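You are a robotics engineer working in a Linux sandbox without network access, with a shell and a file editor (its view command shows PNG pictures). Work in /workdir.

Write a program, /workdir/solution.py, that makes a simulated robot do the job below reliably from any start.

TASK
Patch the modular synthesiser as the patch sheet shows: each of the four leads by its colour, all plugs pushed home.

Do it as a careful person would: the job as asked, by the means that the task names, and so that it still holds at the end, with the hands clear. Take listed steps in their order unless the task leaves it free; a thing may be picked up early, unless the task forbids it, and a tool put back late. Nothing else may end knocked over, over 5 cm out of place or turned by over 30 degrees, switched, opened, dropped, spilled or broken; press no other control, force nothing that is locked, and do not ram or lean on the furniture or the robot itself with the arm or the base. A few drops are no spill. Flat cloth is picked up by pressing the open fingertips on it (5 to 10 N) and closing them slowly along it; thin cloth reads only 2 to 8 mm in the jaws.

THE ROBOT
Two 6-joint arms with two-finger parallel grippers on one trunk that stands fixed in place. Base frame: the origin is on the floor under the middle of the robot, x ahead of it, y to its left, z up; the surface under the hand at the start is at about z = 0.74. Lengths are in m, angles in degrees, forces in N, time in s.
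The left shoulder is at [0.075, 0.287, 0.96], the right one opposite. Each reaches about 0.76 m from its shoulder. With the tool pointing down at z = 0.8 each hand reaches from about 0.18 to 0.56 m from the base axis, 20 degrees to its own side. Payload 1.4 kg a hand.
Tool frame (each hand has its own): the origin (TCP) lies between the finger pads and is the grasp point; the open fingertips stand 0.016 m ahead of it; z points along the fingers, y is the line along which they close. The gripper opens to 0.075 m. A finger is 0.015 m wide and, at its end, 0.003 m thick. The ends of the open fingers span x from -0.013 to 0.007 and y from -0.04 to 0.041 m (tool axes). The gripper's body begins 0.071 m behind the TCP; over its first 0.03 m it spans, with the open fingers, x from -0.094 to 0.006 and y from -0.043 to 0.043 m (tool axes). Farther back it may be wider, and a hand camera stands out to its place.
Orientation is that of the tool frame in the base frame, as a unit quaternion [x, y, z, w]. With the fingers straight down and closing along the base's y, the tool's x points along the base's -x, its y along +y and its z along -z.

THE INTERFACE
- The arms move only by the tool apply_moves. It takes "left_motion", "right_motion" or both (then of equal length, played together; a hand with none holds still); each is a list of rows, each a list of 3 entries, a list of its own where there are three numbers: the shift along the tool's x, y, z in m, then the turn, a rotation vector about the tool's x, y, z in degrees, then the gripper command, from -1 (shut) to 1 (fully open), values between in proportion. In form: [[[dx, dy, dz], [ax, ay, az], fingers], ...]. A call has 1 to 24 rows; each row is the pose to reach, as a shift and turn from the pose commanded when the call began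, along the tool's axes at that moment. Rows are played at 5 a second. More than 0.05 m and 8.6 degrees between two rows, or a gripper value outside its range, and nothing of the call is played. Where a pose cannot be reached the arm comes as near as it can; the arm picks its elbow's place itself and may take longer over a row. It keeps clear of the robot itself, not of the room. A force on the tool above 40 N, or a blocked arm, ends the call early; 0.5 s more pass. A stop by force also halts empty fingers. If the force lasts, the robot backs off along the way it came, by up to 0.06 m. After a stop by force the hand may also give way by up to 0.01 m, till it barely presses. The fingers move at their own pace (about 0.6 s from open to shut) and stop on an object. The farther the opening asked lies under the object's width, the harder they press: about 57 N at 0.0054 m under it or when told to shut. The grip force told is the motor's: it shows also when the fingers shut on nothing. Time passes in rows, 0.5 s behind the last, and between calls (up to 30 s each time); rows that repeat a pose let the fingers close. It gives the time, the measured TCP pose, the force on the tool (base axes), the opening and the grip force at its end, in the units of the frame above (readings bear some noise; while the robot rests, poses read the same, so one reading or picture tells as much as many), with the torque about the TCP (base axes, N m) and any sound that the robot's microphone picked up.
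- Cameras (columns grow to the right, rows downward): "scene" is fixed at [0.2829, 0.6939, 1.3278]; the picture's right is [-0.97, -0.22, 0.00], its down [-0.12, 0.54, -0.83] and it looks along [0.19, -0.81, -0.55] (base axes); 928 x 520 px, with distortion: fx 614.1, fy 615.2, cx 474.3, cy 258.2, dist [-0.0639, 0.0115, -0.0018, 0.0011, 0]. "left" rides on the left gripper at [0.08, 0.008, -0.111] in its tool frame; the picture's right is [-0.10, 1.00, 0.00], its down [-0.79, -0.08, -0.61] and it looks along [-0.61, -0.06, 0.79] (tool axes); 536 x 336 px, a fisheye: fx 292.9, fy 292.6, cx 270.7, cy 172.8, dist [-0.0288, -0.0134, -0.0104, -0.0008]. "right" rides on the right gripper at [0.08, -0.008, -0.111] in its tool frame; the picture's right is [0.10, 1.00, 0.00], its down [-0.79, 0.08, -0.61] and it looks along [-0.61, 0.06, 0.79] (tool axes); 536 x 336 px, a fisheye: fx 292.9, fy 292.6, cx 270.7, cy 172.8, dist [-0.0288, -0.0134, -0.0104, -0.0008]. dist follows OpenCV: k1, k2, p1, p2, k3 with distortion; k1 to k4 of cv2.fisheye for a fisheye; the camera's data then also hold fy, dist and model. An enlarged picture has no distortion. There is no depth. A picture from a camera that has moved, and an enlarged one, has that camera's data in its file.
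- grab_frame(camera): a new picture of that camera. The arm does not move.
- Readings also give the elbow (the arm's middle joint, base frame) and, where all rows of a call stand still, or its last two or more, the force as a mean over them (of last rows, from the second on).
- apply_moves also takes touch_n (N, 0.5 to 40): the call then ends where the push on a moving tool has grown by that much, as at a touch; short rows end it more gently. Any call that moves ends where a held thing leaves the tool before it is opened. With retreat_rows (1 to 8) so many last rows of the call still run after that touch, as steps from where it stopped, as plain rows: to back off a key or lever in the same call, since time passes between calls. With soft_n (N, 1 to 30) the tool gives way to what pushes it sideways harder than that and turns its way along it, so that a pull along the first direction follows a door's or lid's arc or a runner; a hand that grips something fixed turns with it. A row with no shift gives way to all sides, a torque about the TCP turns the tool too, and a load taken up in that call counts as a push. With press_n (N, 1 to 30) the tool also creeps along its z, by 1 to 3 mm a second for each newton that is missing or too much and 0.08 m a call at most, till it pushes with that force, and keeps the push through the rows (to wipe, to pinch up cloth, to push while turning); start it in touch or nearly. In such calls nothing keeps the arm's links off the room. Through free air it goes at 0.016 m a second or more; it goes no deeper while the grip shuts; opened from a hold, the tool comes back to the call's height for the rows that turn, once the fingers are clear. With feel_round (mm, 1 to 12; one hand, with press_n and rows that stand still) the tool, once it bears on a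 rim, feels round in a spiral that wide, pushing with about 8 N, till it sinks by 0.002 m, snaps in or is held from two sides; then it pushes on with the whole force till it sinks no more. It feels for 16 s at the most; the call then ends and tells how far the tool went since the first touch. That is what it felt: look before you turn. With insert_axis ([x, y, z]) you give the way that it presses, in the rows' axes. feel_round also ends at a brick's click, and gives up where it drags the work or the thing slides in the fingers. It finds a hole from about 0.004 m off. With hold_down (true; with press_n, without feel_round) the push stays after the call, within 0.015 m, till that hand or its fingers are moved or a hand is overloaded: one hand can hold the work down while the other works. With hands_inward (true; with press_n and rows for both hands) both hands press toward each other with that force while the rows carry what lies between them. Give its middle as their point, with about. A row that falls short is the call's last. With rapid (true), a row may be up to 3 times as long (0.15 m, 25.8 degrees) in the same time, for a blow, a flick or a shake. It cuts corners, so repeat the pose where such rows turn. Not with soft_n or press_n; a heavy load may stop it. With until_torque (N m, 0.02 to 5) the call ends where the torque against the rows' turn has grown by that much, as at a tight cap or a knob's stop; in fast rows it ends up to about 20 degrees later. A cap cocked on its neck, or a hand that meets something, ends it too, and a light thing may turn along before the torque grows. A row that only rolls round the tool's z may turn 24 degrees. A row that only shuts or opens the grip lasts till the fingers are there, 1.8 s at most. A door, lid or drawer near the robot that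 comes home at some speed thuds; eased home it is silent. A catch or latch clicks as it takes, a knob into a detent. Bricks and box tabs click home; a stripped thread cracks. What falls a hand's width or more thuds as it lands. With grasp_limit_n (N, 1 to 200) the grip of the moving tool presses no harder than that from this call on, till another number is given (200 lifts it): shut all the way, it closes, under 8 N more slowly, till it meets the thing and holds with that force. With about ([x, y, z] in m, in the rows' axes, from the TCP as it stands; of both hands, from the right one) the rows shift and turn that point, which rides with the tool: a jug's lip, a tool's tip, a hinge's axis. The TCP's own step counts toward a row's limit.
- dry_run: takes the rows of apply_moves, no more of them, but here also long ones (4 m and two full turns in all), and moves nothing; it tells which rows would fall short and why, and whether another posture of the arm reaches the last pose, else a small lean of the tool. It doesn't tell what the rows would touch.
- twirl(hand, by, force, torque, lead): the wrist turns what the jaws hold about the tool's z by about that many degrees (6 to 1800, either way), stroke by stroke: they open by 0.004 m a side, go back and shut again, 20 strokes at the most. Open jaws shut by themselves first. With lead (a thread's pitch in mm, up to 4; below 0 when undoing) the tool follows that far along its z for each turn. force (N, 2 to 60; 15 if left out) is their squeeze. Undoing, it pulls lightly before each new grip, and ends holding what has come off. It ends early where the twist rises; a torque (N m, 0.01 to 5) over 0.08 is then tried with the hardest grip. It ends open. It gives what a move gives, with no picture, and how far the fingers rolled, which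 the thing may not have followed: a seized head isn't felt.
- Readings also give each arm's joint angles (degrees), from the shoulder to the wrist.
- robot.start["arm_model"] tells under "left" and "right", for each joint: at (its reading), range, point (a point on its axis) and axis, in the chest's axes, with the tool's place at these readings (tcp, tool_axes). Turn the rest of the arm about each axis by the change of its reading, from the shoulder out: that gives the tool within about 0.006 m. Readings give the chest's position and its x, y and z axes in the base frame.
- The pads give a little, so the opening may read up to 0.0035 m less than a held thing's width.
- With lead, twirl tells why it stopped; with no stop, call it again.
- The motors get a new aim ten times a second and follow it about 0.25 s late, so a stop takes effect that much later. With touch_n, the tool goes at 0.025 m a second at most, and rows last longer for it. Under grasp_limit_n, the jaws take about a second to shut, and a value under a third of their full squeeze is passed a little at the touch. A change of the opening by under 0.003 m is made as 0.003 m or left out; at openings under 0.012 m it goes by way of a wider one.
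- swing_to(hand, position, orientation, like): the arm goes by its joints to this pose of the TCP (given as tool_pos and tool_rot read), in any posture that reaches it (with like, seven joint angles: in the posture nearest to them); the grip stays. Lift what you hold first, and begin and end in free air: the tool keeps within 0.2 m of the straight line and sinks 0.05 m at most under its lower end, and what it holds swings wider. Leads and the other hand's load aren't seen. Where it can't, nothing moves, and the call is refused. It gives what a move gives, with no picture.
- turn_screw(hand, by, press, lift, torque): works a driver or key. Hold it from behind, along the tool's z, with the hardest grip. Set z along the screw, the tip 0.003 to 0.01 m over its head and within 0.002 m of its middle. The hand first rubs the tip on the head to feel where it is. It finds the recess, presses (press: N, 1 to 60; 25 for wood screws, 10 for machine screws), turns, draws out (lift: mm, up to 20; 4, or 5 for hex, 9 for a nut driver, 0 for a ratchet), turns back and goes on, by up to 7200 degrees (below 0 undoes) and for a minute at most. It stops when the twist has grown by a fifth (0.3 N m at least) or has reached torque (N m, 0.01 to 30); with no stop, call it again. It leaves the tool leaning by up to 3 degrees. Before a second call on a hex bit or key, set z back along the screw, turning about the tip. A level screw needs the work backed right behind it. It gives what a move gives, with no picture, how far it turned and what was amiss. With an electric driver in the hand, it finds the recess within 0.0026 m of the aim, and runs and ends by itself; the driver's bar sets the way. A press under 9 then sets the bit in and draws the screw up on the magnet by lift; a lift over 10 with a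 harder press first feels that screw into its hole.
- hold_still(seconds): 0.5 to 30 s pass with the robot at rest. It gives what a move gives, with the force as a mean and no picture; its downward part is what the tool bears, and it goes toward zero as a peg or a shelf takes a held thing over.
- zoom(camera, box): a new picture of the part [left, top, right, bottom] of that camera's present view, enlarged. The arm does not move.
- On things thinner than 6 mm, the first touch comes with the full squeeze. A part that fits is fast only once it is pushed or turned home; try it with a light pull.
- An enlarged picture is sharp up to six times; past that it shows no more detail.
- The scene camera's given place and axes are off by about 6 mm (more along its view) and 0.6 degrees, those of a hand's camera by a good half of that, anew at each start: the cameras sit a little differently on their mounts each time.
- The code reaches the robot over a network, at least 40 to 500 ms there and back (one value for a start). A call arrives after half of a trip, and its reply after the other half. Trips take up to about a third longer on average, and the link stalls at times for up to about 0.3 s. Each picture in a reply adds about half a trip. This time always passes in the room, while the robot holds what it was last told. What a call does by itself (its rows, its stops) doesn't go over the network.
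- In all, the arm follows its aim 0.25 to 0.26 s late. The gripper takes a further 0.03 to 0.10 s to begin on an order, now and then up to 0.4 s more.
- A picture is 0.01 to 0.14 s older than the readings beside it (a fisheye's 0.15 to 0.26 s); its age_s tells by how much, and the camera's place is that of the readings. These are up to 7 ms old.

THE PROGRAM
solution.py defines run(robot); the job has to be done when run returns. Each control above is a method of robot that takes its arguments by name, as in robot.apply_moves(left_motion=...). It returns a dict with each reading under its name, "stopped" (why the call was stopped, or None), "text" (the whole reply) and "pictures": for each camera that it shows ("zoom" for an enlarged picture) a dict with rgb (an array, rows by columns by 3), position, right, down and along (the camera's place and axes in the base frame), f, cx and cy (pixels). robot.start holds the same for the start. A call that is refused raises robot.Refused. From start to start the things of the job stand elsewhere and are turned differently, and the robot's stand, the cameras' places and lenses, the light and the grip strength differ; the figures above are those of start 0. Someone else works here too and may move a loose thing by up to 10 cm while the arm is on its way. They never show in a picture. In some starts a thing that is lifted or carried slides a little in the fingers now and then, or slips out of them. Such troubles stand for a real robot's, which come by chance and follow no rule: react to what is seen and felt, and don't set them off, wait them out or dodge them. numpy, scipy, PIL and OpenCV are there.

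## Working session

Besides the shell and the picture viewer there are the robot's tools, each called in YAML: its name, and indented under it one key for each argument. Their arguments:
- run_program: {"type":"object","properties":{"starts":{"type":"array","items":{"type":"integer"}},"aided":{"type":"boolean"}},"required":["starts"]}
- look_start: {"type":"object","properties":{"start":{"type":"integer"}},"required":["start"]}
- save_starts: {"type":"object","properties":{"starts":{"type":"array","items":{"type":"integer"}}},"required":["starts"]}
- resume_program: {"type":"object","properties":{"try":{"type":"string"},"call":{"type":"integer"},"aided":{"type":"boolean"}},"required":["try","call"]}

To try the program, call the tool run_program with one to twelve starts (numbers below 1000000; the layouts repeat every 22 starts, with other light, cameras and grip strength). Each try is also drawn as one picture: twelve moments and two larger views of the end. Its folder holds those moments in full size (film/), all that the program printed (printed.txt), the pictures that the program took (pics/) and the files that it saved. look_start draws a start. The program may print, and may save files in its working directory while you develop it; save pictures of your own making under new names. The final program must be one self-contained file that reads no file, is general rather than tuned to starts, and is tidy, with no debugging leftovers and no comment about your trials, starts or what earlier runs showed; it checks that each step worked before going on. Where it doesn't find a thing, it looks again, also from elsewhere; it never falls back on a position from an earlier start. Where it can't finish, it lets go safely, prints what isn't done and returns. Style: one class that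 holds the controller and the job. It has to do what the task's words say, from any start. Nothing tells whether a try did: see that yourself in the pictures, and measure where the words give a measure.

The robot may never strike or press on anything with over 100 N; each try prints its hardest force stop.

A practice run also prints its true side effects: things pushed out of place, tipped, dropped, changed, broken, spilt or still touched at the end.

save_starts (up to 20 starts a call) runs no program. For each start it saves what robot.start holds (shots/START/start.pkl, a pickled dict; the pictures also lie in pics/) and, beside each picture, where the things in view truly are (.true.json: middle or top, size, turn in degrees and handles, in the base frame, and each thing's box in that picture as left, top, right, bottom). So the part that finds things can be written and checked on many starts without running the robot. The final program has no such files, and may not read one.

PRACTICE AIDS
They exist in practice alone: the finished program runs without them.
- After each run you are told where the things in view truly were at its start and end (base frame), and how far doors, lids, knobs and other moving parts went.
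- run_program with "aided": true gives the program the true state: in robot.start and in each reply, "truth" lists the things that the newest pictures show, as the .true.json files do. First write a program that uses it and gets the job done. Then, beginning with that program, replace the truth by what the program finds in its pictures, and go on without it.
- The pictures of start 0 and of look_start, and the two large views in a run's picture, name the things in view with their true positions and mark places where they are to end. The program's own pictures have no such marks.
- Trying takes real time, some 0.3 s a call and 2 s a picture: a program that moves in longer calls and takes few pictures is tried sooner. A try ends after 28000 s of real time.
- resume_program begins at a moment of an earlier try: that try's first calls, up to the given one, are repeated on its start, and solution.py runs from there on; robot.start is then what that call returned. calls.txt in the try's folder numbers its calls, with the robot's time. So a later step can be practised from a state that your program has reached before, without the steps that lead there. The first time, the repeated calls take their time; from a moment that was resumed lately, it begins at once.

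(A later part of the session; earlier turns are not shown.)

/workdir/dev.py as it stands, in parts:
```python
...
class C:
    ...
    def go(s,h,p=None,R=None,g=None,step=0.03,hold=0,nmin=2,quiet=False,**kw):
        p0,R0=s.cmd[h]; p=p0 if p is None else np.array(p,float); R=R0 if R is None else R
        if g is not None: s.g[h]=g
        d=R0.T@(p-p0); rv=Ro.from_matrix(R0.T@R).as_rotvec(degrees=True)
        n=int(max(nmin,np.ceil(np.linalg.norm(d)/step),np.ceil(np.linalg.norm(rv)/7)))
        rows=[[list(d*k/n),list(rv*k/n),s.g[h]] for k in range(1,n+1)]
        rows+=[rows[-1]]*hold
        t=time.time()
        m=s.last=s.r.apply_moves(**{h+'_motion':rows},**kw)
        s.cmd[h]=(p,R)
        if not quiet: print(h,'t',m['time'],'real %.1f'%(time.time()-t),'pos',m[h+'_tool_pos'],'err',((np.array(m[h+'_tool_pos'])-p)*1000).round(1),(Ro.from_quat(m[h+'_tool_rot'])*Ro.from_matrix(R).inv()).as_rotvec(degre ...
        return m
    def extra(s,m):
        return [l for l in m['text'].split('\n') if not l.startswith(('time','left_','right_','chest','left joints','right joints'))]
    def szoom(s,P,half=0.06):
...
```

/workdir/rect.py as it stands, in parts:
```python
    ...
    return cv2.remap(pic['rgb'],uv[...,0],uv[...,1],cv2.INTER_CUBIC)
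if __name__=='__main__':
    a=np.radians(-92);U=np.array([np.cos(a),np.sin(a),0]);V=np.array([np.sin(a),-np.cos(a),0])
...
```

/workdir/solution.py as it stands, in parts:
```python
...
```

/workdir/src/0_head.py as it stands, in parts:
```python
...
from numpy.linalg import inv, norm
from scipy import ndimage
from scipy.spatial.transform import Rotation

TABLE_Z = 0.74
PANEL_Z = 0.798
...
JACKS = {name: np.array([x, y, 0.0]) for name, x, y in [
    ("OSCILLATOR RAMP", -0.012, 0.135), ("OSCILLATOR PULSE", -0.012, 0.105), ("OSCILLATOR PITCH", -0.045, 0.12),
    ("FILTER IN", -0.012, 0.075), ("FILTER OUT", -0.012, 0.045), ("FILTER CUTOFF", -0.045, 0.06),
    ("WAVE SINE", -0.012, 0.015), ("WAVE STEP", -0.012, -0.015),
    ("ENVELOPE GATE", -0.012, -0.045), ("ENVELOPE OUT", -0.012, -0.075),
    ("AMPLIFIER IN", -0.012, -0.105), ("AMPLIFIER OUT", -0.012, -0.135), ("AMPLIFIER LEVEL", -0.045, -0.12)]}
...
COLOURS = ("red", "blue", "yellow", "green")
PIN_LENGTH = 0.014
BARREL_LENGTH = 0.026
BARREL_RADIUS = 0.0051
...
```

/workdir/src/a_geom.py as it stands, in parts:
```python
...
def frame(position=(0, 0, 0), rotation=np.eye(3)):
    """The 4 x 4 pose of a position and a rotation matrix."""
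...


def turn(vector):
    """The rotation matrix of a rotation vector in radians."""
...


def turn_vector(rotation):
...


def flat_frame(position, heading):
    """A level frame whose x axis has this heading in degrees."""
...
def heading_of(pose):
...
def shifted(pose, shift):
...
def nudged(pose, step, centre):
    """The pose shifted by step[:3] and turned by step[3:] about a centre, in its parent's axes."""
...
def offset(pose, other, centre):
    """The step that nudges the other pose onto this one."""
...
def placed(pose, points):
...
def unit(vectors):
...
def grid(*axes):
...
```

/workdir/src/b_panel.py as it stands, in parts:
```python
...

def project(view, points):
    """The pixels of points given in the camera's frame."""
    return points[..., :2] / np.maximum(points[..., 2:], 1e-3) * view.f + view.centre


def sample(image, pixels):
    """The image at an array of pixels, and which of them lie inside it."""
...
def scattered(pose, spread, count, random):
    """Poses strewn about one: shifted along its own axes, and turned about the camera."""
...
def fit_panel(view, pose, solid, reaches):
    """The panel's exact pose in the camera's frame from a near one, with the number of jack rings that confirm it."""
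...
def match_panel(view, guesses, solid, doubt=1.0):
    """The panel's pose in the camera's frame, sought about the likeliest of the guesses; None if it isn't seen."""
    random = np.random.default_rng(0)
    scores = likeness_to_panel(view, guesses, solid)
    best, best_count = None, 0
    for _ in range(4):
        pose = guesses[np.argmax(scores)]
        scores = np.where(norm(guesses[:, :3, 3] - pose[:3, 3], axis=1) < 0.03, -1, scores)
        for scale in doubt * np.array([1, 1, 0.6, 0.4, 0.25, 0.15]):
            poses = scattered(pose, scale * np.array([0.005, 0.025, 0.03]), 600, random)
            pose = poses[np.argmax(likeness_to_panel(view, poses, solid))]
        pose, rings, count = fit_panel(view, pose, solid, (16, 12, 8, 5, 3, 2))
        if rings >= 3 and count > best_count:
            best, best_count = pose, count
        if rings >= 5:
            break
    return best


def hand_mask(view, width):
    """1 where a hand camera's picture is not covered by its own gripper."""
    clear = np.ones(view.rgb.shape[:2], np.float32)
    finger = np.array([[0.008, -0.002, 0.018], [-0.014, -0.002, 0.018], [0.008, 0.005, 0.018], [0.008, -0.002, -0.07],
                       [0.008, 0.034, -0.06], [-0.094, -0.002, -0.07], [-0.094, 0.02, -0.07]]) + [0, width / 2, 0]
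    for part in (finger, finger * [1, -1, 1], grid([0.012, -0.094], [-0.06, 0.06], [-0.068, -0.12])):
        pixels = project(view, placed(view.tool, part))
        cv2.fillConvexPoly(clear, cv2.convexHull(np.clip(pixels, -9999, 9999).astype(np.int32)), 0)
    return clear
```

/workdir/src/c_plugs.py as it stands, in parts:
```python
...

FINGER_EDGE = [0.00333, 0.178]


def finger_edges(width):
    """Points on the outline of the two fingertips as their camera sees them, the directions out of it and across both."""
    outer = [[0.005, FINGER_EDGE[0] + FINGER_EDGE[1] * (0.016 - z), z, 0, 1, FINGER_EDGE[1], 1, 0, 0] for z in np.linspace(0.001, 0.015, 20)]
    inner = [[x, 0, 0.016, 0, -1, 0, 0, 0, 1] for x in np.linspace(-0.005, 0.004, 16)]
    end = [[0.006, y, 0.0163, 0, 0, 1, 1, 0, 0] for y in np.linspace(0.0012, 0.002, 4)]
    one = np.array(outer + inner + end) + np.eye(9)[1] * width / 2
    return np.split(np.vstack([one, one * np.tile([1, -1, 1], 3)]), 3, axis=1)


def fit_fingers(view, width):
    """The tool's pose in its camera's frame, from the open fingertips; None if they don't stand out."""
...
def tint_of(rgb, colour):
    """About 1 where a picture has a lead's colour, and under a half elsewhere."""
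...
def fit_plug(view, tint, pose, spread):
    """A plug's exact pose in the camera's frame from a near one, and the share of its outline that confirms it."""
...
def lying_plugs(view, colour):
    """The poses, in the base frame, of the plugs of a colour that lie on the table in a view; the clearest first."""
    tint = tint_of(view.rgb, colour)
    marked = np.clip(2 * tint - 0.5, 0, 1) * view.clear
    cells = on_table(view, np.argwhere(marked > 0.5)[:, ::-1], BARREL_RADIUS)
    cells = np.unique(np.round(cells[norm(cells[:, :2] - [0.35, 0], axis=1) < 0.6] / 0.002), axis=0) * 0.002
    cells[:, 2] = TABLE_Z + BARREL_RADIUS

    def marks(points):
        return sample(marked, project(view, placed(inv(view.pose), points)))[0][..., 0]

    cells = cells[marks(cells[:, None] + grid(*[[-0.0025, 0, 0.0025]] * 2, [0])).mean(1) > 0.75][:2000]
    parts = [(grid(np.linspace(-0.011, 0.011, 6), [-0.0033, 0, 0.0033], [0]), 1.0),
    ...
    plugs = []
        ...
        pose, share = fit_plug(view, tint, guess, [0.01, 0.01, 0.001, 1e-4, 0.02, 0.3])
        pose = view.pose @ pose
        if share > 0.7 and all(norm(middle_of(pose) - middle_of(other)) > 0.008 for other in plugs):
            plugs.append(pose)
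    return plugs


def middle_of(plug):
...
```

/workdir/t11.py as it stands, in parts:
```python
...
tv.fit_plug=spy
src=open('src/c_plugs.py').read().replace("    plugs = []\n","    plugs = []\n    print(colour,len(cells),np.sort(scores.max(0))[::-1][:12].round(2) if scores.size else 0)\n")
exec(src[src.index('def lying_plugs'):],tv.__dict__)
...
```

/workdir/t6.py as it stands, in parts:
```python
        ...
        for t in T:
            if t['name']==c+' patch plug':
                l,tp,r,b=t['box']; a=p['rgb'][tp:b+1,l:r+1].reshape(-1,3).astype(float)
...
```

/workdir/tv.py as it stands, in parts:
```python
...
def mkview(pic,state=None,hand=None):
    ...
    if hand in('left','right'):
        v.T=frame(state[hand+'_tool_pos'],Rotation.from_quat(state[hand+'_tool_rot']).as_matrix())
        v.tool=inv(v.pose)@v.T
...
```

View /workdir/view/m.png

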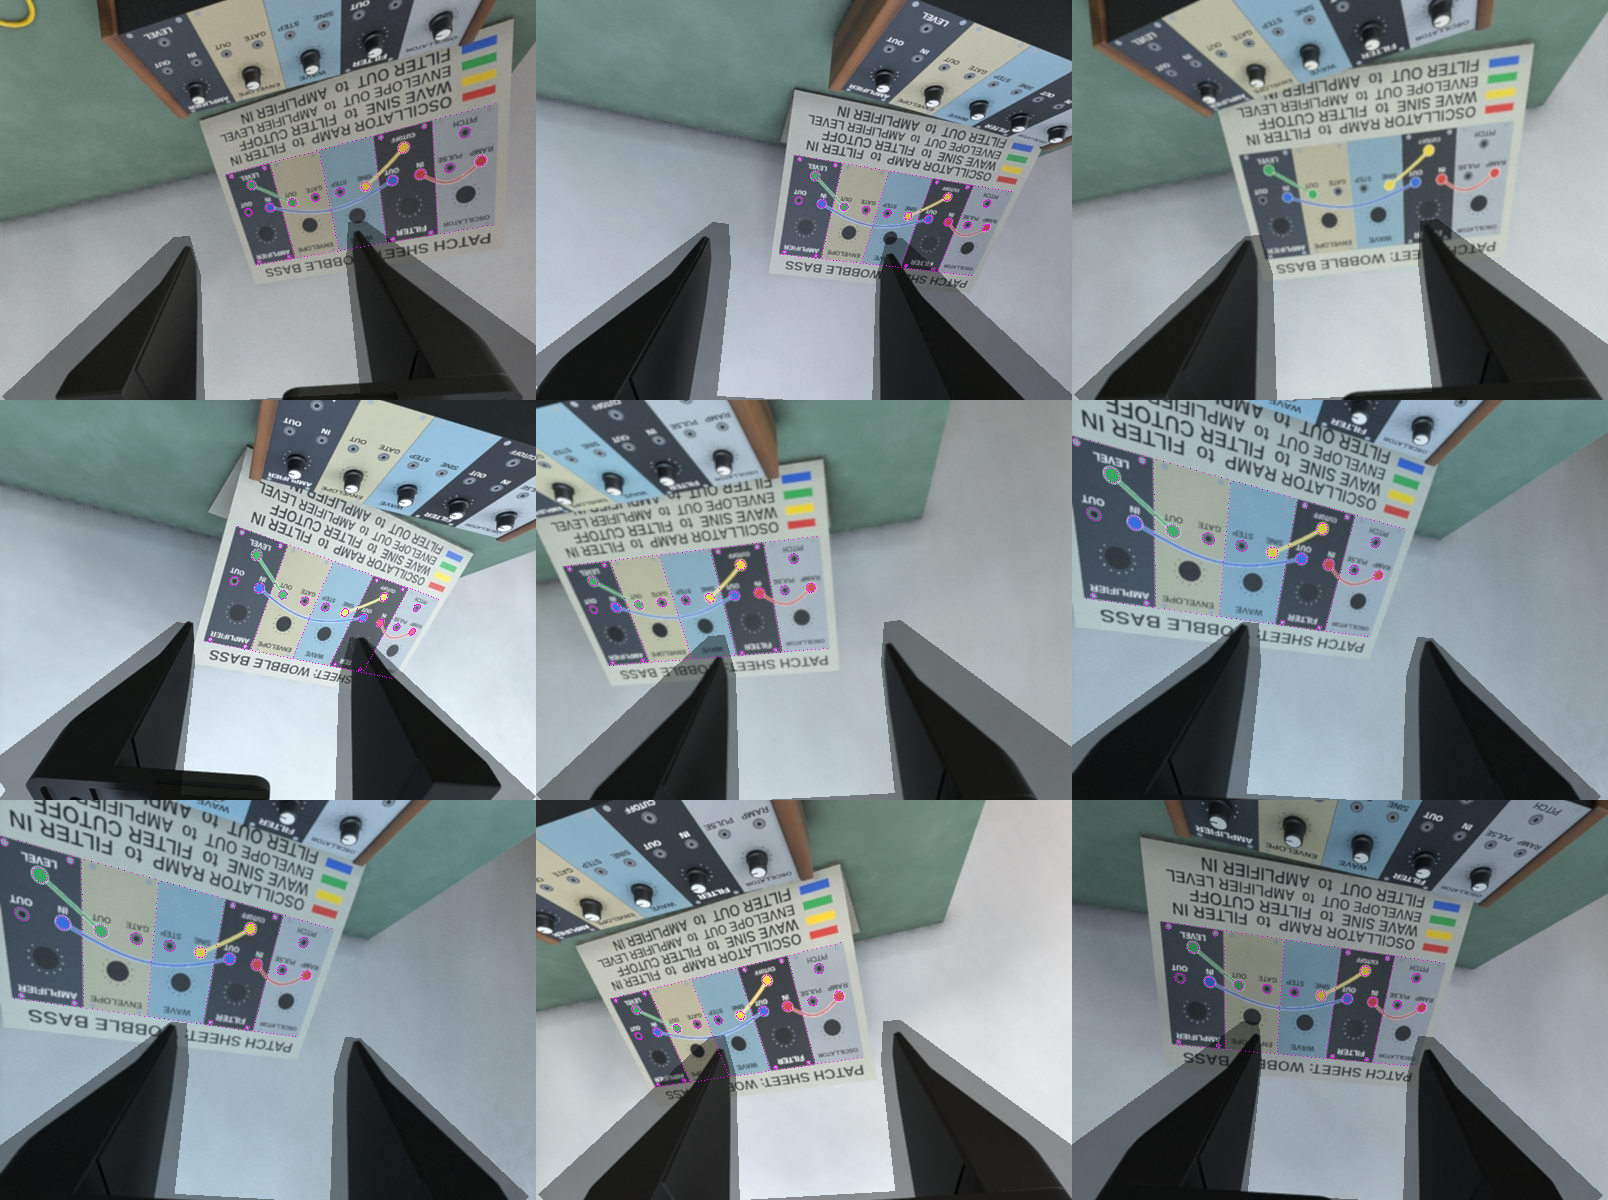

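```bash
cd /workdir; python - <<'E'
s=open('src/b_panel.py').read()
s=s.replace("if rings >= 3 and count > best_count:","if (rings >= 3 or count >= 250) and count > best_count:").replace("if rings >= 5:","if rings >= 5 or count >= 300:")
s=s.replace('''def hand_mask(view, width):''','''def read_sheet(view, drawing):
    """The two jacks that the sheet's drawing marks with each colour; None unless all of them show."""
    places = np.array(list(JACKS.values()))
    dots = places[:, None] + grid(*[[-0.003, 0, 0.003]] * 2, [0])
    colours = sample(view.rgb, project(view, placed(drawing, dots)))[0]
    patch = {colour: [name for name, share in zip(JACKS, (tint_of(colours, colour) > 0.4).mean(1)) if share > 0.7]
             for colour in COLOURS}
    return patch if all(len(names) == 2 for names in patch.values()) else None


def hand_mask(view, width):''')
open('src/b_panel.py','w').write(s)
s=open('src/c_plugs.py').read()
s=s.replace('''FINGER_EDGE = [0.00333, 0.178]


''','').replace("[[0.005, FINGER_EDGE[0] + FINGER_EDGE[1] * (0.016 - z), z, 0, 1, FINGER_EDGE[1], 1, 0, 0] for z in np.linspace(0.001, 0.015, 20)]","[[0.005, 0.00333 + 0.178 * (FINGERTIP - z), z, 0, 1, 0.178, 1, 0, 0] for z in np.linspace(0.001, 0.015, 20)]")
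s=s.replace("[[x, 0, 0.016, 0, -1","[[x, 0, FINGERTIP, 0, -1").replace("[[0.006, y, 0.0163,","[[0.006, y, FINGERTIP + 0.0003,")
s=s.replace("cells[norm(cells[:, :2] - [0.35, 0], axis=1) < 0.6]","cells[(np.abs(cells[:, :2] - [0.38, 0]) < [0.25, 0.6]).all(1)]")
s=s.replace('''        pose = view.pose @ pose
        if share > 0.7 and all(''','''        whole = sample(view.clear, project(view, placed(pose, [[-0.008, 0, 0], [0.036, 0, 0]])))[0].min() > 0.5
        pose = view.pose @ pose
        if share > 0.7 and whole and all(''')
s+='''

def clutter_map(views, colour):
    """For each cell of the table map: 0 where the views show bare table or this lead, up to 1 where something else lies."""
    cells = grid(*(np.arange(count) * MAP_CELL for count in MAP_SHAPE), [0]) + MAP_CORNER
    seen, bare, taken = np.zeros((3, len(cells)), bool)
    for view in views:
        pixels = project(view, placed(inv(view.pose), cells))
        shown = sample(view.clear, pixels)[0][:, 0] > 0.5
        rgb = sample(cv2.GaussianBlur(view.rgb, (0, 0), 2), pixels)[0]
        middle = shown & (np.abs(cells[:, :2] - [0.33, 0]) < [0.07, 0.2]).all(1)
        if middle.sum() < 100:
            continue
        ratio = np.log((rgb + 5) / (np.median(rgb[middle], 0) + 5))
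        leads = {name: sample(cv2.dilate(tint_of(view.rgb, name), np.ones((7, 7))), pixels)[0][:, 0] > 0.55 for name in COLOURS}
        bare |= shown & (leads.pop(colour) | (np.ptp(ratio, axis=1) < 0.13) & (np.abs(ratio.mean(1)) < 0.6))
        taken |= shown & np.any(list(leads.values()), 0)
        seen |= shown
    other = ndimage.binary_opening((seen & ~bare).reshape(MAP_SHAPE), np.ones((3, 3)))
    return np.maximum(other | taken.reshape(MAP_SHAPE), 0.2 * ~seen.reshape(MAP_SHAPE))


def clutter_about(clutter, plug):
    """How much lies where tilted fingers go down on a plug at this pose."""
    room = grid(np.arange(-0.028, 0.09, MAP_CELL), np.arange(-0.028, 0.03, MAP_CELL), [0])
    weights = np.where(room[:, 0] < 0.05, 1, 0.3) * np.where(np.abs(room[:, 1]) < 0.021, 1, 0.3)
    cells = np.clip(np.rint((placed(plug, room) - MAP_CORNER)[:, :2] / MAP_CELL).astype(int), 0, np.array(MAP_SHAPE) - 1)
    return weights @ clutter[cells[:, 0], cells[:, 1]]
'''
open('src/c_plugs.py','w').write(s)
E
cat >> src/0_head.py <<'E'

MAP_CORNER, MAP_CELL, MAP_SHAPE = np.array([0.15, -0.5, TABLE_Z + 0.002]), 0.004, (110, 250)

SIDES = {"left": 1, "right": -1}
OTHER = {"left": "right", "right": "left"}
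STIFFNESS = np.array([80, 80, 80, 10, 10, 10.])
FULL_WIDTH = 0.075
PICK_WIDTH = 0.03
FINGERTIP = 0.016
PICK_PITCH = -38
BENCH_EDGE, BENCH_TOP = 0.17, 0.87
WIDE_BOX = [100, 0, 436, 336]
FINGER_BOX = [165, 60, 375, 270]
PANEL_BOX = [150, 0, 390, 240]
PLUG_BOX = [210, 90, 330, 210]
E
cat > src/d_arms.py <<'E'


# ---------------------------------------------------------------- the arms

def tool_pose(position, yaw, pitch, roll=0):
    """A tool pose. With no yaw and pitch the fingers point down; a pitch above 0 points them away from the robot."""
    return frame(position, Rotation.from_euler("ZYX", [yaw, -pitch, roll], degrees=True).as_matrix() * [-1, 1, -1])


def tool_angles(pose):
    return Rotation.from_matrix(pose[:3, :3] * [-1, 1, -1]).as_euler("ZYX", degrees=True) * [1, -1, 1]


def way_between(first, last, count):
    """So many evenly spaced tool poses after the first, up to the last."""
    ends = [np.r_[pose[:3, 3], tool_angles(pose)] for pose in (first, last)]
    return [tool_pose(row[:3], *row[3:]) for row in np.linspace(*ends, count + 1)[1:]]


def rows_between(first, last, pace):
    yaw, pitch, roll = np.abs(tool_angles(last) - tool_angles(first))
    return int(max(norm(last[:3, 3] - first[:3, 3]) / pace, (np.hypot(yaw, pitch) + roll) / 7)) + 1


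def arm_chain(model, chest):
    """An arm's moving joints in the base frame."""
    used = norm(model["axis"], axis=1) > 0.5
    tool = frame(model["tcp"], Rotation.from_matrix(np.transpose(model["tool_axes"])).as_matrix())
    return SimpleNamespace(used=used, at=np.radians(model["at"])[used], limits=np.radians(model["range"])[used].T, tool=chest @ tool,
                           points=placed(chest, model["point"])[used], axes=unit(np.array(model["axis"])[used]) @ chest[:3, :3].T)


def forward(arm, angles):
    """The tool's pose at these joint angles, and how it moves with each of them."""
    pose, points, axes = np.eye(4), [], []
    for point, axis, angle in zip(arm.points, arm.axes, angles - arm.at):
        points.append(placed(pose, point))
        axes.append(pose[:3, :3] @ axis)
        rotation = turn(axis * angle)
        pose = pose @ frame(point - rotation @ point, rotation)
    pose = pose @ arm.tool
    return pose, np.hstack([np.cross(axes, pose[:3, 3] - points), axes]).T


def solve(arm, goal):
    """The joint angles that put the tool at a pose, whatever their limits."""
    angles = arm.at
    for _ in range(25):
        pose, slopes = forward(arm, angles)
        miss = offset(goal, pose, pose[:3, 3])
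        if norm(miss) < 1e-5:
            break
        step = slopes.T @ np.linalg.solve(slopes @ slopes.T + 1e-5 * np.eye(6), miss)
        angles = angles + step * min(1, 0.5 / np.abs(step).max())
    return angles


def joint_change(arm, angles, change):
    """How the tool is carried when the joints turn on from these angles."""
    return forward(arm, angles + change)[0] @ inv(forward(arm, angles)[0])


def hand_points(pose):
    """Points that outline a hand: fingers, body, camera and wrist."""
    fingers = np.linspace(grid([-0.007, 0.006], [-0.02, 0.02], [FINGERTIP]), grid([-0.094, 0.006], [-0.04, 0.04], [-0.07]), 7)
    return placed(pose, np.vstack([fingers.reshape(-1, 3), grid([-0.094, -0.044, 0.006], [-0.055, 0, 0.055], [-0.075, -0.11]),
                                   grid([0.06, 0.1], [-0.028, 0.028], [-0.09, -0.135]),
                                   grid([-0.08, -0.01], [-0.035, 0.035], [-0.16, -0.21, -0.26])]))


def pinch_pose(plug, yaw, pitch, along):
    """The tool pose whose fingertips rest on the table either side of a lying plug, so far along its barrel."""
    place = placed(plug, [along, 0, 0])
    place[2] = TABLE_Z + 0.0063 * abs(np.sin(np.radians(pitch)))
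    return tool_pose(place, (yaw + 180) % 360 - 180, pitch) @ frame([0, 0, -FINGERTIP])


def raised(pose, height):
    return shifted(pose, [0, 0, height])
E
cat > src/e_job.py <<'E'


# ---------------------------------------------------------------- the job

class Patcher:
    """Patches the synthesiser. Each hand takes one end of a lead off the table, and they plug in by turns.

    Poses are true poses in the base frame; only commands and readings are in the arms' own, slightly wrong terms.
    A step that fails raises RuntimeError.
    """

    def __init__(self, robot):
        self.robot = robot
        self.reading = start = robot.start
        chest = frame(start["chest position"], Rotation.from_matrix(np.transpose(start["chest axes"])).as_matrix())
        self.arms = {hand: arm_chain(start["arm_model"][hand], chest) for hand in SIDES}
        self.command = {hand: self.read_pose(hand) for hand in SIDES}
        self.opening = {hand: FULL_WIDTH for hand in SIDES}
        self.joint_error = {hand: np.zeros(6) for hand in SIDES}
        self.told_mount = {hand: inv(camera_pose(start["pictures"][hand])) @ self.read_pose(hand) for hand in SIDES}
        self.mount = dict(self.told_mount)
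        self.held = {}
        self.panel = None
        self.patch = {}

    # ------------------------------------------------------------ moving

    def read_pose(self, hand):
        return frame(self.reading[hand + "_tool_pos"], Rotation.from_quat(self.reading[hand + "_tool_rot"]).as_matrix())

    def angles(self, hand):
        return np.radians(self.reading[hand + "_joint angles"])[self.arms[hand].used]

    def correction(self, hand):
        return joint_change(self.arms[hand], self.angles(hand), self.joint_error[hand])

    def pose(self, hand):
        return self.correction(hand) @ self.read_pose(hand)

    def as_command(self, hand, pose, force=(0, 0, 0)):
        """The command that brings the tool to a pose and has its fingertips press with a force there."""
        angles = solve(self.arms[hand], pose)
        slopes = forward(self.arms[hand], angles)[1]
        torques = slopes.T @ np.r_[force, np.cross(FINGERTIP * pose[:3, 2], force)]
        return joint_change(self.arms[hand], angles, torques / STIFFNESS - self.joint_error[hand]) @ pose

    def reaches(self, hand, pose):
        """Whether the hand can take this pose, clear of the synthesiser and of the robot's bench."""
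        points = hand_points(pose)
        on_bench = (points[:, 0] < BENCH_EDGE + 0.005) & (points[:, 2] < BENCH_TOP + 0.01)
        on_synth = (np.abs(placed(inv(self.panel), points) - [0, 0, -0.06]) < [0.077, 0.172, 0.07]).all(1)
        if on_bench.any() or on_synth.any():
            return False
        arm = self.arms[hand]
        angles = solve(arm, pose)
        read = angles - self.joint_error[hand]
        return (norm(forward(arm, angles)[0] - pose) < 1e-3
                and (read > arm.limits[0] + 0.02).all() and (read < arm.limits[1] - 0.02).all())

    def play(self, commands, rests=1, pace=0.035, **options):
        """Send the hands through their lists of commands, in step, and see that no plug was lost on the way."""
        ways = {hand: [self.command[hand]] for hand in commands}
        for goals in zip(*commands.values()):
            count = max(rows_between(way[-1], goal, pace) for way, goal in zip(ways.values(), goals))
            for way, goal in zip(ways.values(), goals):
                way += way_between(way[-1], goal, count)
        ways = {hand: way[1:] + way[-1:] * rests for hand, way in ways.items()}
        while any(ways.values()):
            motions = {}
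            for hand, way in ways.items():
                steps = inv(self.command[hand]) @ np.array(way[:24])
                grip = 2 * self.opening[hand] / FULL_WIDTH - 1
                motions[hand + "_motion"] = [[step[:3, 3].tolist(), np.degrees(turn_vector(step[:3, :3])).tolist(), grip] for step in steps]
            self.reading = self.robot.apply_moves(**motions, **options)
            cut_short = self.reading["stopped"] or "out of reach" in self.reading["text"]
            for hand, way in ways.items():
                self.command[hand] = self.read_pose(hand) if cut_short else way[:24][-1]
                del way[:len(way) if cut_short else 24]
        for hand in list(self.held):
            if self.reading[hand + "_width"] < 0.006:
                del self.held[hand]
                raise RuntimeError(f"the plug slipped out of the {hand} hand")

    def move(self, paths, pace=0.035):
        """Lead the hands through their lists of poses in free air, and see that they arrive."""
        self.play({hand: [self.as_command(hand, pose) for pose in path] for hand, path in paths.items()}, pace=pace)
        for hand, path in paths.items():
            if norm(self.pose(hand)[:3, 3] - path[-1][:3, 3]) > 0.02:
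                self.command[hand] = self.read_pose(hand)
                raise RuntimeError(f"the {hand} hand did not get where it was sent")

    def adjust(self, hand, goal):
        """Make a short move from where the hand has got to, which also takes out what it trails."""
        self.play({hand: [self.as_command(hand, goal) @ inv(self.read_pose(hand)) @ self.command[hand]]}, pace=0.008)

    def grip(self, hand, opening):
        self.opening[hand] = opening
        self.play({hand: [self.command[hand]]})
        return self.reading[hand + "_width"]

    def station(self, hand, x, y, z, yaw, pitch):
        """A pose given for the left hand, or its mirror image for the right."""
        return tool_pose([x, SIDES[hand] * y, z], SIDES[hand] * yaw, pitch)

    def parked(self, hand):
        return self.station(hand, 0.31, 0.24, 0.97, 0, -5)

    def free_hands(self):
        return [hand for hand in SIDES if hand not in self.held]

    # ------------------------------------------------------------ looking

    def look(self, hand, box):
        picture = self.robot.zoom(camera=hand, box=box)["pictures"]["zoom"]
        read = camera_pose(picture) @ self.told_mount[hand]
        view = SimpleNamespace(rgb=picture["rgb"].astype(np.float32), f=picture["f"], centre=np.array([picture["cx"], picture["cy"]]),
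                               pose=self.correction(hand) @ read @ inv(self.mount[hand]), tool=self.mount[hand], read=read)
        view.clear = hand_mask(view, self.reading[hand + "_width"])
        return view

    def track_panel(self, view):
        """The panel's pose in a view's camera frame, sought about where it was; None if it isn't there."""
        guess = inv(view.pose) @ self.panel
        pose, rings, _ = fit_panel(view, guess, True, (12, 8, 5, 3, 2))
        if rings >= 3:
            return pose
        return match_panel(view, scattered(guess, [0.004, 0.02, 0.03], 1500, np.random.default_rng(0)), True)

    def find_panel(self):
        """Search the table for the synthesiser with the free hands."""
        guesses = np.array([flat_frame([x, y, PANEL_Z], heading) for x, y, heading in
                            grid(np.arange(0.4, 0.68, 0.012), np.arange(-0.3, 0.31, 0.012), np.arange(-24, 25, 8))])
        for station in ((0.39, 0.12, 1.0, -10, 25), (0.4, 0.18, 0.98, -5, 35), (0.34, 0.1, 1.03, -20, 20)):
            self.move({hand: [self.station(hand, *station)] for hand in self.free_hands()})
            for hand in self.free_hands():
                view = self.look(hand, WIDE_BOX)
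                pose = match_panel(view, inv(view.pose) @ guesses, True)
                if pose is not None:
                    self.panel = levelled(view.pose @ pose)
                    return
        raise RuntimeError("the synthesiser is not to be seen")

    def calibrate_cameras(self):
        """Find where each hand's camera sits, from the fingertips that it sees."""
        wanting = list(SIDES)
        for station in ((0.3, 0.16, 0.97, 0, -10), (0.3, 0.1, 0.92, 0, -10), (0.33, 0.2, 0.92, 10, -15), (0.38, 0.2, 1.03, 0, 60)):
            self.move({hand: [self.station(hand, *station)] for hand in SIDES})
            for hand in list(wanting):
                mount = fit_fingers(self.look(hand, FINGER_BOX), self.reading[hand + "_width"])
                if mount is not None:
                    self.mount[hand] = mount
                    wanting.remove(hand)
            if not wanting:
                return
        raise RuntimeError("a camera does not show its fingertips")

    def calibrate_arms(self):
        """Find how far each joint stands from its reading, by looking at the panel from several postures."""
        for _ in range(3):
            self.find_panel()
            sightings = []
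            for station in ((-0.2, 0.1, 0.17, -10, 8), (-0.1, 0.09, 0.12, -15, 25), (-0.075, 0.085, 0.07, -20, 52), (-0.15, 0.1, 0.17, -5, 42)):
                self.move({hand: [self.panel @ self.station(hand, *station)] for hand in SIDES})
                for hand in SIDES:
                    view = self.look(hand, WIDE_BOX)
                    pose = self.track_panel(view)
                    if pose is not None:
                        sightings.append((hand, self.angles(hand), view.read, pose))
            if all(sum(sighting[0] == hand for sighting in sightings) >= 3 for hand in SIDES) and self.explain(sightings):
                return
        raise RuntimeError("the views of the panel do not agree")

    def explain(self, sightings):
        """Take the joint errors, camera tilts and panel pose that explain the sightings, if any do."""
        spread = np.r_[np.tile([0.035] * 6 + [0.008] * 3, 2), 0.03, 0.03, 0.1]

        def unpack(values):
            *arms, (x, y, heading) = np.split(values * spread, [9, 18])
            tips = {hand: placed(mount, [0, 0, FINGERTIP]) for hand, mount in self.mount.items()}
            return ({hand: arm[:6] for hand, arm in zip(SIDES, arms)},
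                    {hand: nudged(self.mount[hand], np.r_[0, 0, 0, arm[6:]], tips[hand]) for hand, arm in zip(SIDES, arms)},
                    nudged(self.panel, [x, y, 0, 0, 0, heading], self.panel[:3, 3]))

        def misses(values):
            errors, mounts, panel = unpack(values)
            seen = [joint_change(self.arms[hand], angles, errors[hand]) @ read @ inv(mounts[hand]) @ pose
                    for hand, angles, read, pose in sightings]
            return np.r_[np.ravel([offset(pose, panel, panel[:3, 3]) / np.repeat([0.0007, 0.004], 3) for pose in seen]), values]

        fit = least_squares(misses, np.zeros(len(spread)), loss="soft_l1", f_scale=2)
        if np.abs(fit.fun).mean() > 2:
            return False
        self.joint_error, self.mount, self.panel = unpack(fit.x)
        return True

    def read_patch(self):
        """Read off the sheet which two jacks each lead joins."""
        tilt = frame(0, turn([0, -np.radians(60), 0]))
        guesses = np.array([flat_frame(self.panel[:3, 3] + [x, y, z], heading) @ tilt for x, y, z, heading in
                            grid([0.07, 0.11, 0.15, 0.19], np.arange(-0.2, 0.21, 0.012), np.arange(0.06, 0.21, 0.012), [-15, 0, 15])])
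        for station in ((-0.14, 0.09, 0.23, -10, 58), (-0.15, 0.14, 0.2, -15, 66), (-0.17, 0.09, 0.25, 0, 52)):
            self.move({hand: [self.panel @ self.station(hand, *station)] for hand in SIDES})
            for hand in SIDES:
                view = self.look(hand, WIDE_BOX)
                drawing = match_panel(view, inv(view.pose) @ guesses, False, 2.0)
                patch = drawing is not None and read_sheet(view, drawing)
                if patch:
                    self.patch = {colour: dict(zip(SIDES, sorted((JACKS[name] for name in names), key=lambda jack: -jack[1])))
                                  for colour, names in patch.items()}
                    return
        raise RuntimeError("the patch sheet could not be read")

    def survey(self, colour, count):
        """Look over the table with the free hands till so many plugs of a colour show. Gives them and the clutter map."""
        views, plugs = [], []
        for station in ((0.33, 0.12, 1.0, 0, -6), (0.38, 0.2, 0.97, 0, 8), (0.33, 0.3, 0.98, 0, -5), (0.38, 0.09, 0.96, -10, 12),
                        (0.43, 0.28, 0.97, 0, 25), (0.29, 0.1, 0.96, 0, -15)):
            self.move({hand: [self.station(hand, *station)] for hand in self.free_hands()})
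            for hand in self.free_hands():
                views.append(self.look(hand, WIDE_BOX))
                for plug in lying_plugs(views[-1], colour):
                    if all(norm(middle_of(plug) - middle_of(other)) > 0.01 for other in plugs):
                        plugs.append(plug)
            if len(plugs) >= count:
                return plugs, clutter_map(views, colour)
        raise RuntimeError(f"a {colour} plug is not to be seen on the table")

    def plug_near(self, hand, colour, plug, box):
        """A fresh look at a plug that lies under the hand; None if it is gone."""
        plugs = lying_plugs(self.look(hand, box), colour)
        nearest = min(plugs, key=lambda other: norm(middle_of(other) - middle_of(plug)), default=None)
        return nearest if plugs and norm(middle_of(nearest) - middle_of(plug)) < 0.04 else None

    def inspect(self, hand, colour, spread):
        """Measure how the plug sits between the fingers."""
        view = self.look(hand, PLUG_BOX)
        pose, share = fit_plug(view, tint_of(view.rgb, colour), view.tool @ self.held[hand], spread)
        if share > 0.4:
            self.held[hand] = inv(view.tool) @ pose
        return share > 0.4

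    # ------------------------------------------------------------ taking a lead off the table

    def plugging_grasp(self, hand, plug):
        """The tilted grasp from which a lying plug can be stood in a jack; None if the hand cannot reach it."""
        for twist in (0, 7, 14):
            pose = pinch_pose(plug, heading_of(plug) + SIDES[hand] * twist, PICK_PITCH, 0.009)
            if self.reaches(hand, pose) and self.reaches(hand, raised(pose, 0.04)):
                return pose
        return None

    def carrying_grasp(self, hand, plug):
        """The most upright grasp of a lying plug that the hand reaches; None if there is none."""
        for flip, pitch in grid([0, 180], [0, -12, 12, -24, 24, 36]):
            pose = pinch_pose(plug, heading_of(plug) + flip, pitch, BARREL_LENGTH / 2)
            if self.reaches(hand, pose) and self.reaches(hand, raised(pose, 0.04)):
                return pose
        return None

    def pick(self, hand, colour, plug, grasp_of):
        """Go down on a lying plug and grip it. False, with the hand raised, if it isn't there or doesn't come right."""
        self.opening[hand] = 0.06
        grasp = grasp_of(hand, plug)
        here = self.pose(hand)
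        over = tool_pose([*grasp[:2, 3], max(here[2, 3] - 0.08, grasp[2, 3] + 0.07)], *tool_angles(grasp) * [1, 0.4, 0])
        self.move({hand: [over, raised(grasp, 0.04)]})
        for height, box in ((0.014, PANEL_BOX), (-0.002, PLUG_BOX)):
            plug = self.plug_near(hand, colour, plug, box)
            grasp = None if plug is None else grasp_of(hand, plug)
            if grasp is None:
                self.move({hand: [raised(self.pose(hand), 0.03)]})
                return False
            self.opening[hand] = PICK_WIDTH
            self.adjust(hand, raised(grasp, height))
        if 0.008 < self.grip(hand, 0) < 0.0115:
            tool = self.pose(hand)
            flipped = np.cos(np.radians(heading_of(plug) - tool_angles(tool)[0])) < 0
            along = placed(inv(plug), placed(tool, [0, 0, FINGERTIP]))[0]
            self.held[hand] = resting_plug(tool_angles(tool)[1], along, flipped)
            if self.inspect(hand, colour, [0.003, 0.0004, 0.0003, 1e-4, 0.006, 0.01]):
                return True
            del self.held[hand]
        self.grip(hand, PICK_WIDTH)
        self.move({hand: [raised(self.pose(hand), 0.04)]})
        return False

    def free_spot(self, hand, clutter):
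        """The best place to lay a plug for this hand's tilted grasp."""
        places = grid(np.arange(0.25, 0.4, 0.01), np.arange(0, 0.21, 0.01), [0, 15, 30])
        spots = [flat_frame([x, SIDES[hand] * y, TABLE_Z + BARREL_RADIUS], SIDES[hand] * heading) for x, y, heading in places]
        costs = [0.5 * clutter_about(clutter, spot) for spot in spots] + (((places - [0.28, 0.08, 10]) / [0.04, 0.07, 20]) ** 2).sum(1)
        for index in np.argsort(costs):
            if self.reaches(hand, raised(pinch_pose(spots[index], heading_of(spots[index]), PICK_PITCH, 0.02), 0.04)) \
                    and self.plugging_grasp(hand, shifted(spots[index], [0.012, 0, 0])) is not None:
                return spots[index]
        raise RuntimeError("there is no room to lay a plug")

    def lay(self, hand, spot):
        """Carry the held plug to a spot and let it go there, turned as near to the spot's heading as the wrist allows."""
        here = self.pose(hand)
        plug = here @ self.held[hand]
        yaw, pitch, _ = tool_angles(here)
        swing = (heading_of(spot) - heading_of(plug) + 180) % 360 - 180
        for share, ahead, easing in grid([1, 0.75, 0.5, 0.25, 0], [0, 0.02, 0.05], [0, 0.35, 0.7]):
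            tool = tool_pose(0, (yaw + share * swing + 180) % 360 - 180, pitch * (1 - easing))
            lift = 0.001 + 0.02 * np.sin(np.radians(abs(pitch) * easing))
            tool = shifted(tool, middle_of(spot) + [ahead, 0, lift] - middle_of(tool @ self.held[hand]))
            if self.reaches(hand, tool) and self.reaches(hand, raised(tool, 0.04)):
                break
        else:
            tool = here
        path = [raised(here, 0.035), raised(tool, 0.035), raised(tool, 0.01), tool]
        if here[0, 3] > tool[0, 3] + 0.07:
            path.insert(1, tool_pose([tool[0, 3] + 0.04, here[1, 3], tool[2, 3] + 0.035], yaw, tool_angles(tool)[1]))
        self.move({hand: path}, 0.025)
        laid = self.pose(hand) @ self.held.pop(hand)
        self.grip(hand, PICK_WIDTH)
        self.move({hand: [raised(tool, 0.06)]})
        return flat_frame([*laid[:2, 3], TABLE_Z + BARREL_RADIUS], heading_of(laid))

    def wait_beside(self, hand, place):
        """Hold a plug low over the table, within a lead's reach of a place where the other hand is to work."""
        y = np.clip(SIDES[hand] * place[1] + 0.15, -0.05, 0.25)
        goal = self.station(hand, 0.29, y, 0.8, 10 if y > 0 else 0, -25 if y > 0 else -15)
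        self.move({hand: [raised(self.pose(hand), max(0.8 - self.pose(hand)[2, 3], 0)), goal]}, 0.025)

    def take_plug(self, hand, colour, sight=None):
        """Get the lead's end on this hand's side into the hand, held for plugging."""
        for _ in range(6):
            plugs, clutter = sight or self.survey(colour, len(self.free_hands()))
            sight = None
            plug = max(plugs, key=lambda other: SIDES[hand] * other[1, 3])
            ready = self.plugging_grasp(hand, plug) is not None and clutter_about(clutter, plug) < 3
            spot = plug if ready else self.free_spot(hand, clutter)
            if OTHER[hand] in self.held:
                self.wait_beside(OTHER[hand], spot[:3, 3])
            if not ready:
                carriers = sorted(self.free_hands(), key=lambda other: -SIDES[other] * plug[1, 3] - 0.03 * (other == hand))
                carrier = next((other for other in carriers if self.carrying_grasp(other, plug) is not None), None)
                if carrier is None:
                    raise RuntimeError(f"a {colour} plug lies out of reach")
                self.make_way(OTHER[carrier])
                if not self.pick(carrier, colour, plug, self.carrying_grasp):
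                    continue
                plug = self.lay(carrier, spot)
            self.make_way(OTHER[hand])
            if self.plugging_grasp(hand, plug) is not None and self.pick(hand, colour, plug, self.plugging_grasp):
                return
        raise RuntimeError(f"the {hand} hand got no hold of a {colour} plug")

    def make_way(self, hand):
        if hand not in self.held:
            self.opening[hand] = FULL_WIDTH
            self.move({hand: [self.parked(hand)]})

    def take_lead(self, colour):
        """Get one end of a lead into each hand. The hand farther from it goes first, as the nearer has to bring it its end."""
        sight = self.survey(colour, 2)
        near = "left" if sum(plug[1, 3] for plug in sight[0]) > 0 else "right"
        self.take_plug(OTHER[near], colour, sight)
        self.wait_beside(OTHER[near], self.pose(OTHER[near])[:3, 3] + [0, SIDES[near] * 0.13, 0])
        self.take_plug(near, colour)

    # ------------------------------------------------------------ plugging in

    def upright(self, hand, place, height):
        """The tool pose that stands the held plug over a place on the panel, with its tip at this height."""
        way = placed(self.panel, place) - self.arms[hand].points[0]
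        yaw = np.degrees(np.arctan2(way[1], way[0])) - heading_of(self.panel)
        yaw = -SIDES[hand] * np.clip(-SIDES[hand] * yaw, 0, 25)
        plug = self.panel @ flat_frame(place + [0, 0, height + PIN_LENGTH], yaw) @ frame(0, turn([0, -np.pi / 2, 0]))
        return plug @ inv(self.held[hand])

    def tip(self, hand):
        """Where the held plug's tip is in the panel's frame."""
        return placed(inv(self.panel) @ self.pose(hand) @ self.held[hand], [-PIN_LENGTH, 0, 0])

    def sight_panel(self, hand):
        view = self.look(hand, PANEL_BOX)
        pose = self.track_panel(view)
        if pose is not None:
            self.panel = view.pose @ pose
        return pose is not None

    def bring_lead(self, first, jack):
        """Carry the lead up to the synthesiser, with the first plug before its jack and the other beside it."""
        goals = {first: self.upright(first, jack - [0.04, 0, 0], 0.03),
                 OTHER[first]: self.upright(OTHER[first], np.array([-0.09, jack[1] - SIDES[first] * 0.14, 0]), 0.035)}
        middle = np.mean([pose[1, 3] for hand in SIDES for pose in (self.pose(hand), goals[hand])])
        self.move({hand: [raised(self.pose(hand), 0.83 - self.pose(hand)[2, 3]),
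                          tool_pose([0.37, middle + side * 0.08, 0.88], 0, 10), goals[hand]] for hand, side in SIDES.items()}, 0.025)

    def enter(self, hand, colour, jack):
        """Steer the held plug's pin into a jack."""
        if not self.sight_panel(hand):
            raise RuntimeError("the panel is not where it was")
        for _ in range(4):
            self.move({hand: [self.upright(hand, jack, 0.014)]}, 0.015)
            self.inspect(hand, colour, [0.003, 0.0003, 0.0003, 1e-4, 0.006, 0.006])
            self.sight_panel(hand)
            for _ in range(4):
                self.adjust(hand, self.upright(hand, jack, 0.004))
                self.sight_panel(hand)
                if norm((self.tip(hand) - jack)[:2]) < 0.0008:
                    break
            self.adjust(hand, self.upright(hand, jack, -0.009))
            if self.tip(hand)[2] < -0.005:
                return
        raise RuntimeError(f"a {colour} plug does not find its jack")

    def push_home(self, hand):
        """Push the entered plug down its axis, harder and harder till it snaps in, then ease off."""
        seated = raised(self.pose(hand), -self.tip(hand)[2] - PIN_LENGTH)
        way = np.r_[0.2 * unit(seated[:2, 2]), -1]
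        forces = [0]
        while forces[-1] < 34 and "snap" not in self.reading["text"] and not self.reading["stopped"]:
            more = [4, 8, 12] if len(forces) == 1 else [forces[-1] + 2.25, forces[-1] + 4.5]
            self.play({hand: [self.as_command(hand, seated, force * way) for force in more]}, pace=0.02)
            forces += more
        if not self.reading["stopped"]:
            self.play({hand: [self.as_command(hand, seated, force * way) for force in forces[-3::-2] + [0]]}, pace=0.025)
        self.play({hand: [self.read_pose(hand)]})

    def let_go(self, hand):
        """Open the fingers a little and draw them back off a plug that stands in the panel."""
        del self.held[hand]
        self.grip(hand, 0.018)
        self.move({hand: [self.pose(hand) @ frame([0, 0, -0.05])]}, 0.015)

    def gap_under(self, hand, colour, jack):
        """How far the plug in a jack stands off the panel; None if none is seen there."""
        self.grip(hand, 0.05)
        self.sight_panel(hand)
        view = self.look(hand, [200, 20, 340, 160])
        guess = inv(view.pose) @ self.panel @ frame(jack + [0, 0, 0.002], turn([0, -np.pi / 2, 0]))
        pose, share = fit_plug(view, tint_of(view.rgb, colour), guess, [0.005, 0.0005, 0.0003, 1e-4, 0.01, 0.03])
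        return (inv(self.panel) @ view.pose @ pose)[2, 3] if share > 0.5 else None

    def plug_in(self, colour):
        """Plug in both ends of the held lead, the one for the back row first."""
        jacks = self.patch[colour]
        first = max(SIDES, key=lambda hand: jacks[hand][0])
        self.bring_lead(first, jacks[first])
        for hand in (first, OTHER[first]):
            if hand != first:
                self.move({hand: [self.upright(hand, jacks[hand] - [0.04, 0, 0], 0.03)]}, 0.025)
            self.enter(hand, colour, jacks[hand])
            self.push_home(hand)
            self.let_go(hand)
            self.gap_under(hand, colour, jacks[hand])
            self.move({hand: [shifted(self.pose(hand), [-0.05, SIDES[hand] * 0.04, 0.04]), self.parked(hand)]})
            self.opening[hand] = FULL_WIDTH
        self.panel = levelled(self.panel)

    def run(self):
        self.calibrate_cameras()
        self.calibrate_arms()
        self.read_patch()
        for colour in COLOURS:
            self.take_lead(colour)
            self.plug_in(colour)


def run(robot):
    Patcher(robot).run()
E
cat >> src/a_geom.py <<'E'


def levelled(panel):
    """A measured pose of the panel, set level at its known height."""
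    return flat_frame([*panel[:2, 3], PANEL_Z], heading_of(panel))
E
python - <<'E'
s=open('/workdir/src/b_panel.py').read()
s=s.replace('''def project(view, points):''','''def camera_pose(picture):
    axes = np.transpose([picture["right"], picture["down"], picture["along"]])
    return frame(picture["position"], Rotation.from_matrix(axes).as_matrix())


def project(view, points):''')
open('/workdir/src/b_panel.py','w').write(s)
s=open('/workdir/src/d_arms.py').read()
s=s.replace('''def raised(pose''','''def resting_plug(pitch, along, flipped):
    """The pose in the tool's frame of a plug gripped so far along its barrel, while it and the fingertips rest on the table."""
    plug = flat_frame([0, 0, TABLE_Z + BARREL_RADIUS], 0)
    return inv(pinch_pose(plug, 180 * flipped, pitch, along)) @ plug


def raised(pose''')
open('/workdir/src/d_arms.py','w').write(s)
s=open('/workdir/src/0_head.py').read()
s=s.replace("from scipy import ndimage\n","from scipy import ndimage\nfrom scipy.optimize import least_squares\n")
open('/workdir/src/0_head.py','w').write(s)
E
cat > devlog.py <<'E'


# ================================================================ development logging (not in the final file)
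import time as _time, pickle as _pickle, functools as _ft, traceback as _tb
np.set_printoptions(suppress=True, linewidth=220, precision=1)
_LOG = open("trace.txt", "w"); _VIEWS = []; _S = SimpleNamespace(n=0, depth=0, truth={}, t0=_time.time())
def _p(*a):
    print("%3d" % _S.n, " " * _S.depth, *a, file=_LOG, flush=True)
def _fmt(v):
    if isinstance(v, np.ndarray) and v.shape == (4, 4): return "<%s h%.0f>" % (v[:3, 3] * 1e3, heading_of(v))
    if isinstance(v, np.ndarray): return str(v * 1e3) if v.size < 7 else "arr"
    if isinstance(v, (list, tuple)): return "[" + ",".join(_fmt(k) for k in v[:4]) + "]"
    if isinstance(v, float): return "%.4f" % v
    if isinstance(v, (str, bool, int, np.bool_)) or v is None: return str(v)
    return getattr(v, "__name__", "_")
class _Robot:
    def __init__(s, r): s.r = r; s.start = r.start; s.Refused = r.Refused
    def __getattr__(s, name):
        def call(**kw):
            _S.n += 1; t = _time.time(); m = getattr(s.r, name)(**kw)
            if m.get("truth") is not None: _S.truth = m["truth"]
            if name == "apply_moves":
                hs = [h for h in SIDES if h + "_motion" in kw]
                extra = [l for l in m["text"].split("\n") if not l.startswith(("time", "left_", "right_", "chest", "left joints", "right joints"))]
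                _p("mv", "t%.0f r%.1f" % (m["time"], _time.time() - t), len(kw[hs[0] + "_motion"]), *["%s %s %s F%s w%.1f" % (h[0], np.array(m[h + "_tool_pos"]) * 1e3,
                   tool_angles(frame(0, Rotation.from_quat(m[h + "_tool_rot"]).as_matrix())), np.array(m[h + "_force"]), m[h + "_width"] * 1e3) for h in hs], m["stopped"] or "", extra or "")
            return m
        return call
def _wrap(name, after=None):
    f = getattr(Patcher, name)
    @_ft.wraps(f)
    def g(self, *a, **k):
        if after is None: _p(">", name, *map(_fmt, a))
        _S.depth += 1
        try: r = f(self, *a, **k)
        except Exception as e:
            _S.depth -= 1; _p("!", name, repr(e)); raise
        _S.depth -= 1
        if after: after(self, r, *a)
        elif r is not None: _p("<", name, _fmt(r))
        return r
    setattr(Patcher, name, g)
def _true_plug(colour, near):
    c = [t for t in _S.truth if t["name"] == colour + " patch plug"]
    return min(c, key=lambda t: norm(t["centre"] - near)) if c else None
def _look(self, v, hand, box):
    _VIEWS.append(dict(n=_S.n, hand=hand, f=v.f, centre=v.centre, pose=v.pose, tool=v.tool, width=self.reading[hand + "_width"], held=self.held.get(hand), panel=self.panel, truth=_S.truth, colour=getattr(_S, "colour", None)))
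def _held(self, hand):
    H = self.held[hand]
    return "tip in tool %s axis %.1f %.1f" % (placed(H, [-PIN_LENGTH, 0, 0]) * 1e3, np.degrees(np.arctan2(-H[2, 0], -H[0, 0])), np.degrees(np.arcsin(H[1, 0])))
def _inspect(self, r, hand, colour, *a):
    _S.colour = colour; _p("inspect", r, _held(self, hand))
def _sight(self, r, hand, *a):
    out = ""
    if hand in self.held:
        out = "tip %s" % (self.tip(hand) * 1e3)
        cen = placed(self.pose(hand) @ self.held[hand], [0.01, 0, 0]); t = _true_plug(getattr(_S, "colour", ""), cen)
        if t: out += " true plug %s tilt %s" % (np.array(t["centre"]) * 1e3, t["tilt"])
    _p("sight", r, _fmt(self.panel), out)
def _near(self, r, hand, colour, *a):
    t = r is not None and _true_plug(colour, middle_of(r))
    _p("plug_near", _fmt(r), "err %s %.0f" % ((placed(r, [0.01, 0, 0]) - t["centre"]) * 1e3, (heading_of(r) - t["yaw"] + 90) % 360 - 180) if t else "")
def _explain(self, r, s):
    _p("explain", r, len(s), {h: np.degrees(e) for h, e in self.joint_error.items()}, {h: (self.mount[h][:3, 3] - self.told_mount[h][:3, 3]) * 1e3 for h in SIDES}, _fmt(self.panel))
_wrap("look", _look); _wrap("inspect", _inspect); _wrap("sight_panel", _sight); _wrap("plug_near", _near); _wrap("explain", _explain)
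for _n in [n for n in vars(Patcher) if not n.startswith("_") and n not in ("look inspect sight_panel plug_near explain read_pose angles correction pose as_command reaches play move adjust grip station parked free_hands track_panel plugging_grasp carrying_grasp upright tip run make_way".split())]: _wrap(_n)
_run = run
def run(robot):
    try: _run(_Robot(robot))
    except Exception: _p(_tb.format_exc()); print(_tb.format_exc()[-300:])
    finally:
        _pickle.dump(_VIEWS, open("views.pkl", "wb")); print("calls", _S.n, "real %.0f" % (_time.time() - _S.t0))
E
cat > build.sh <<'E'
#!/bin/bash
# ./build.sh [final]
cd /workdir; cat src/[0a-z]_*.py > solution.py
[ "$1" = final ] || cat devlog.py >> solution.py
python -m py_compile solution.py && wc -l solution.py
E
chmod +x build.sh; ./build.sh; sed -i 's#\[0a-c\]#[0a-e]#' tv.py; python -m pyflakes solution.py 2>&1 | head
```

```text
1111 solution.py
python3.13: No module named pyflakes
```

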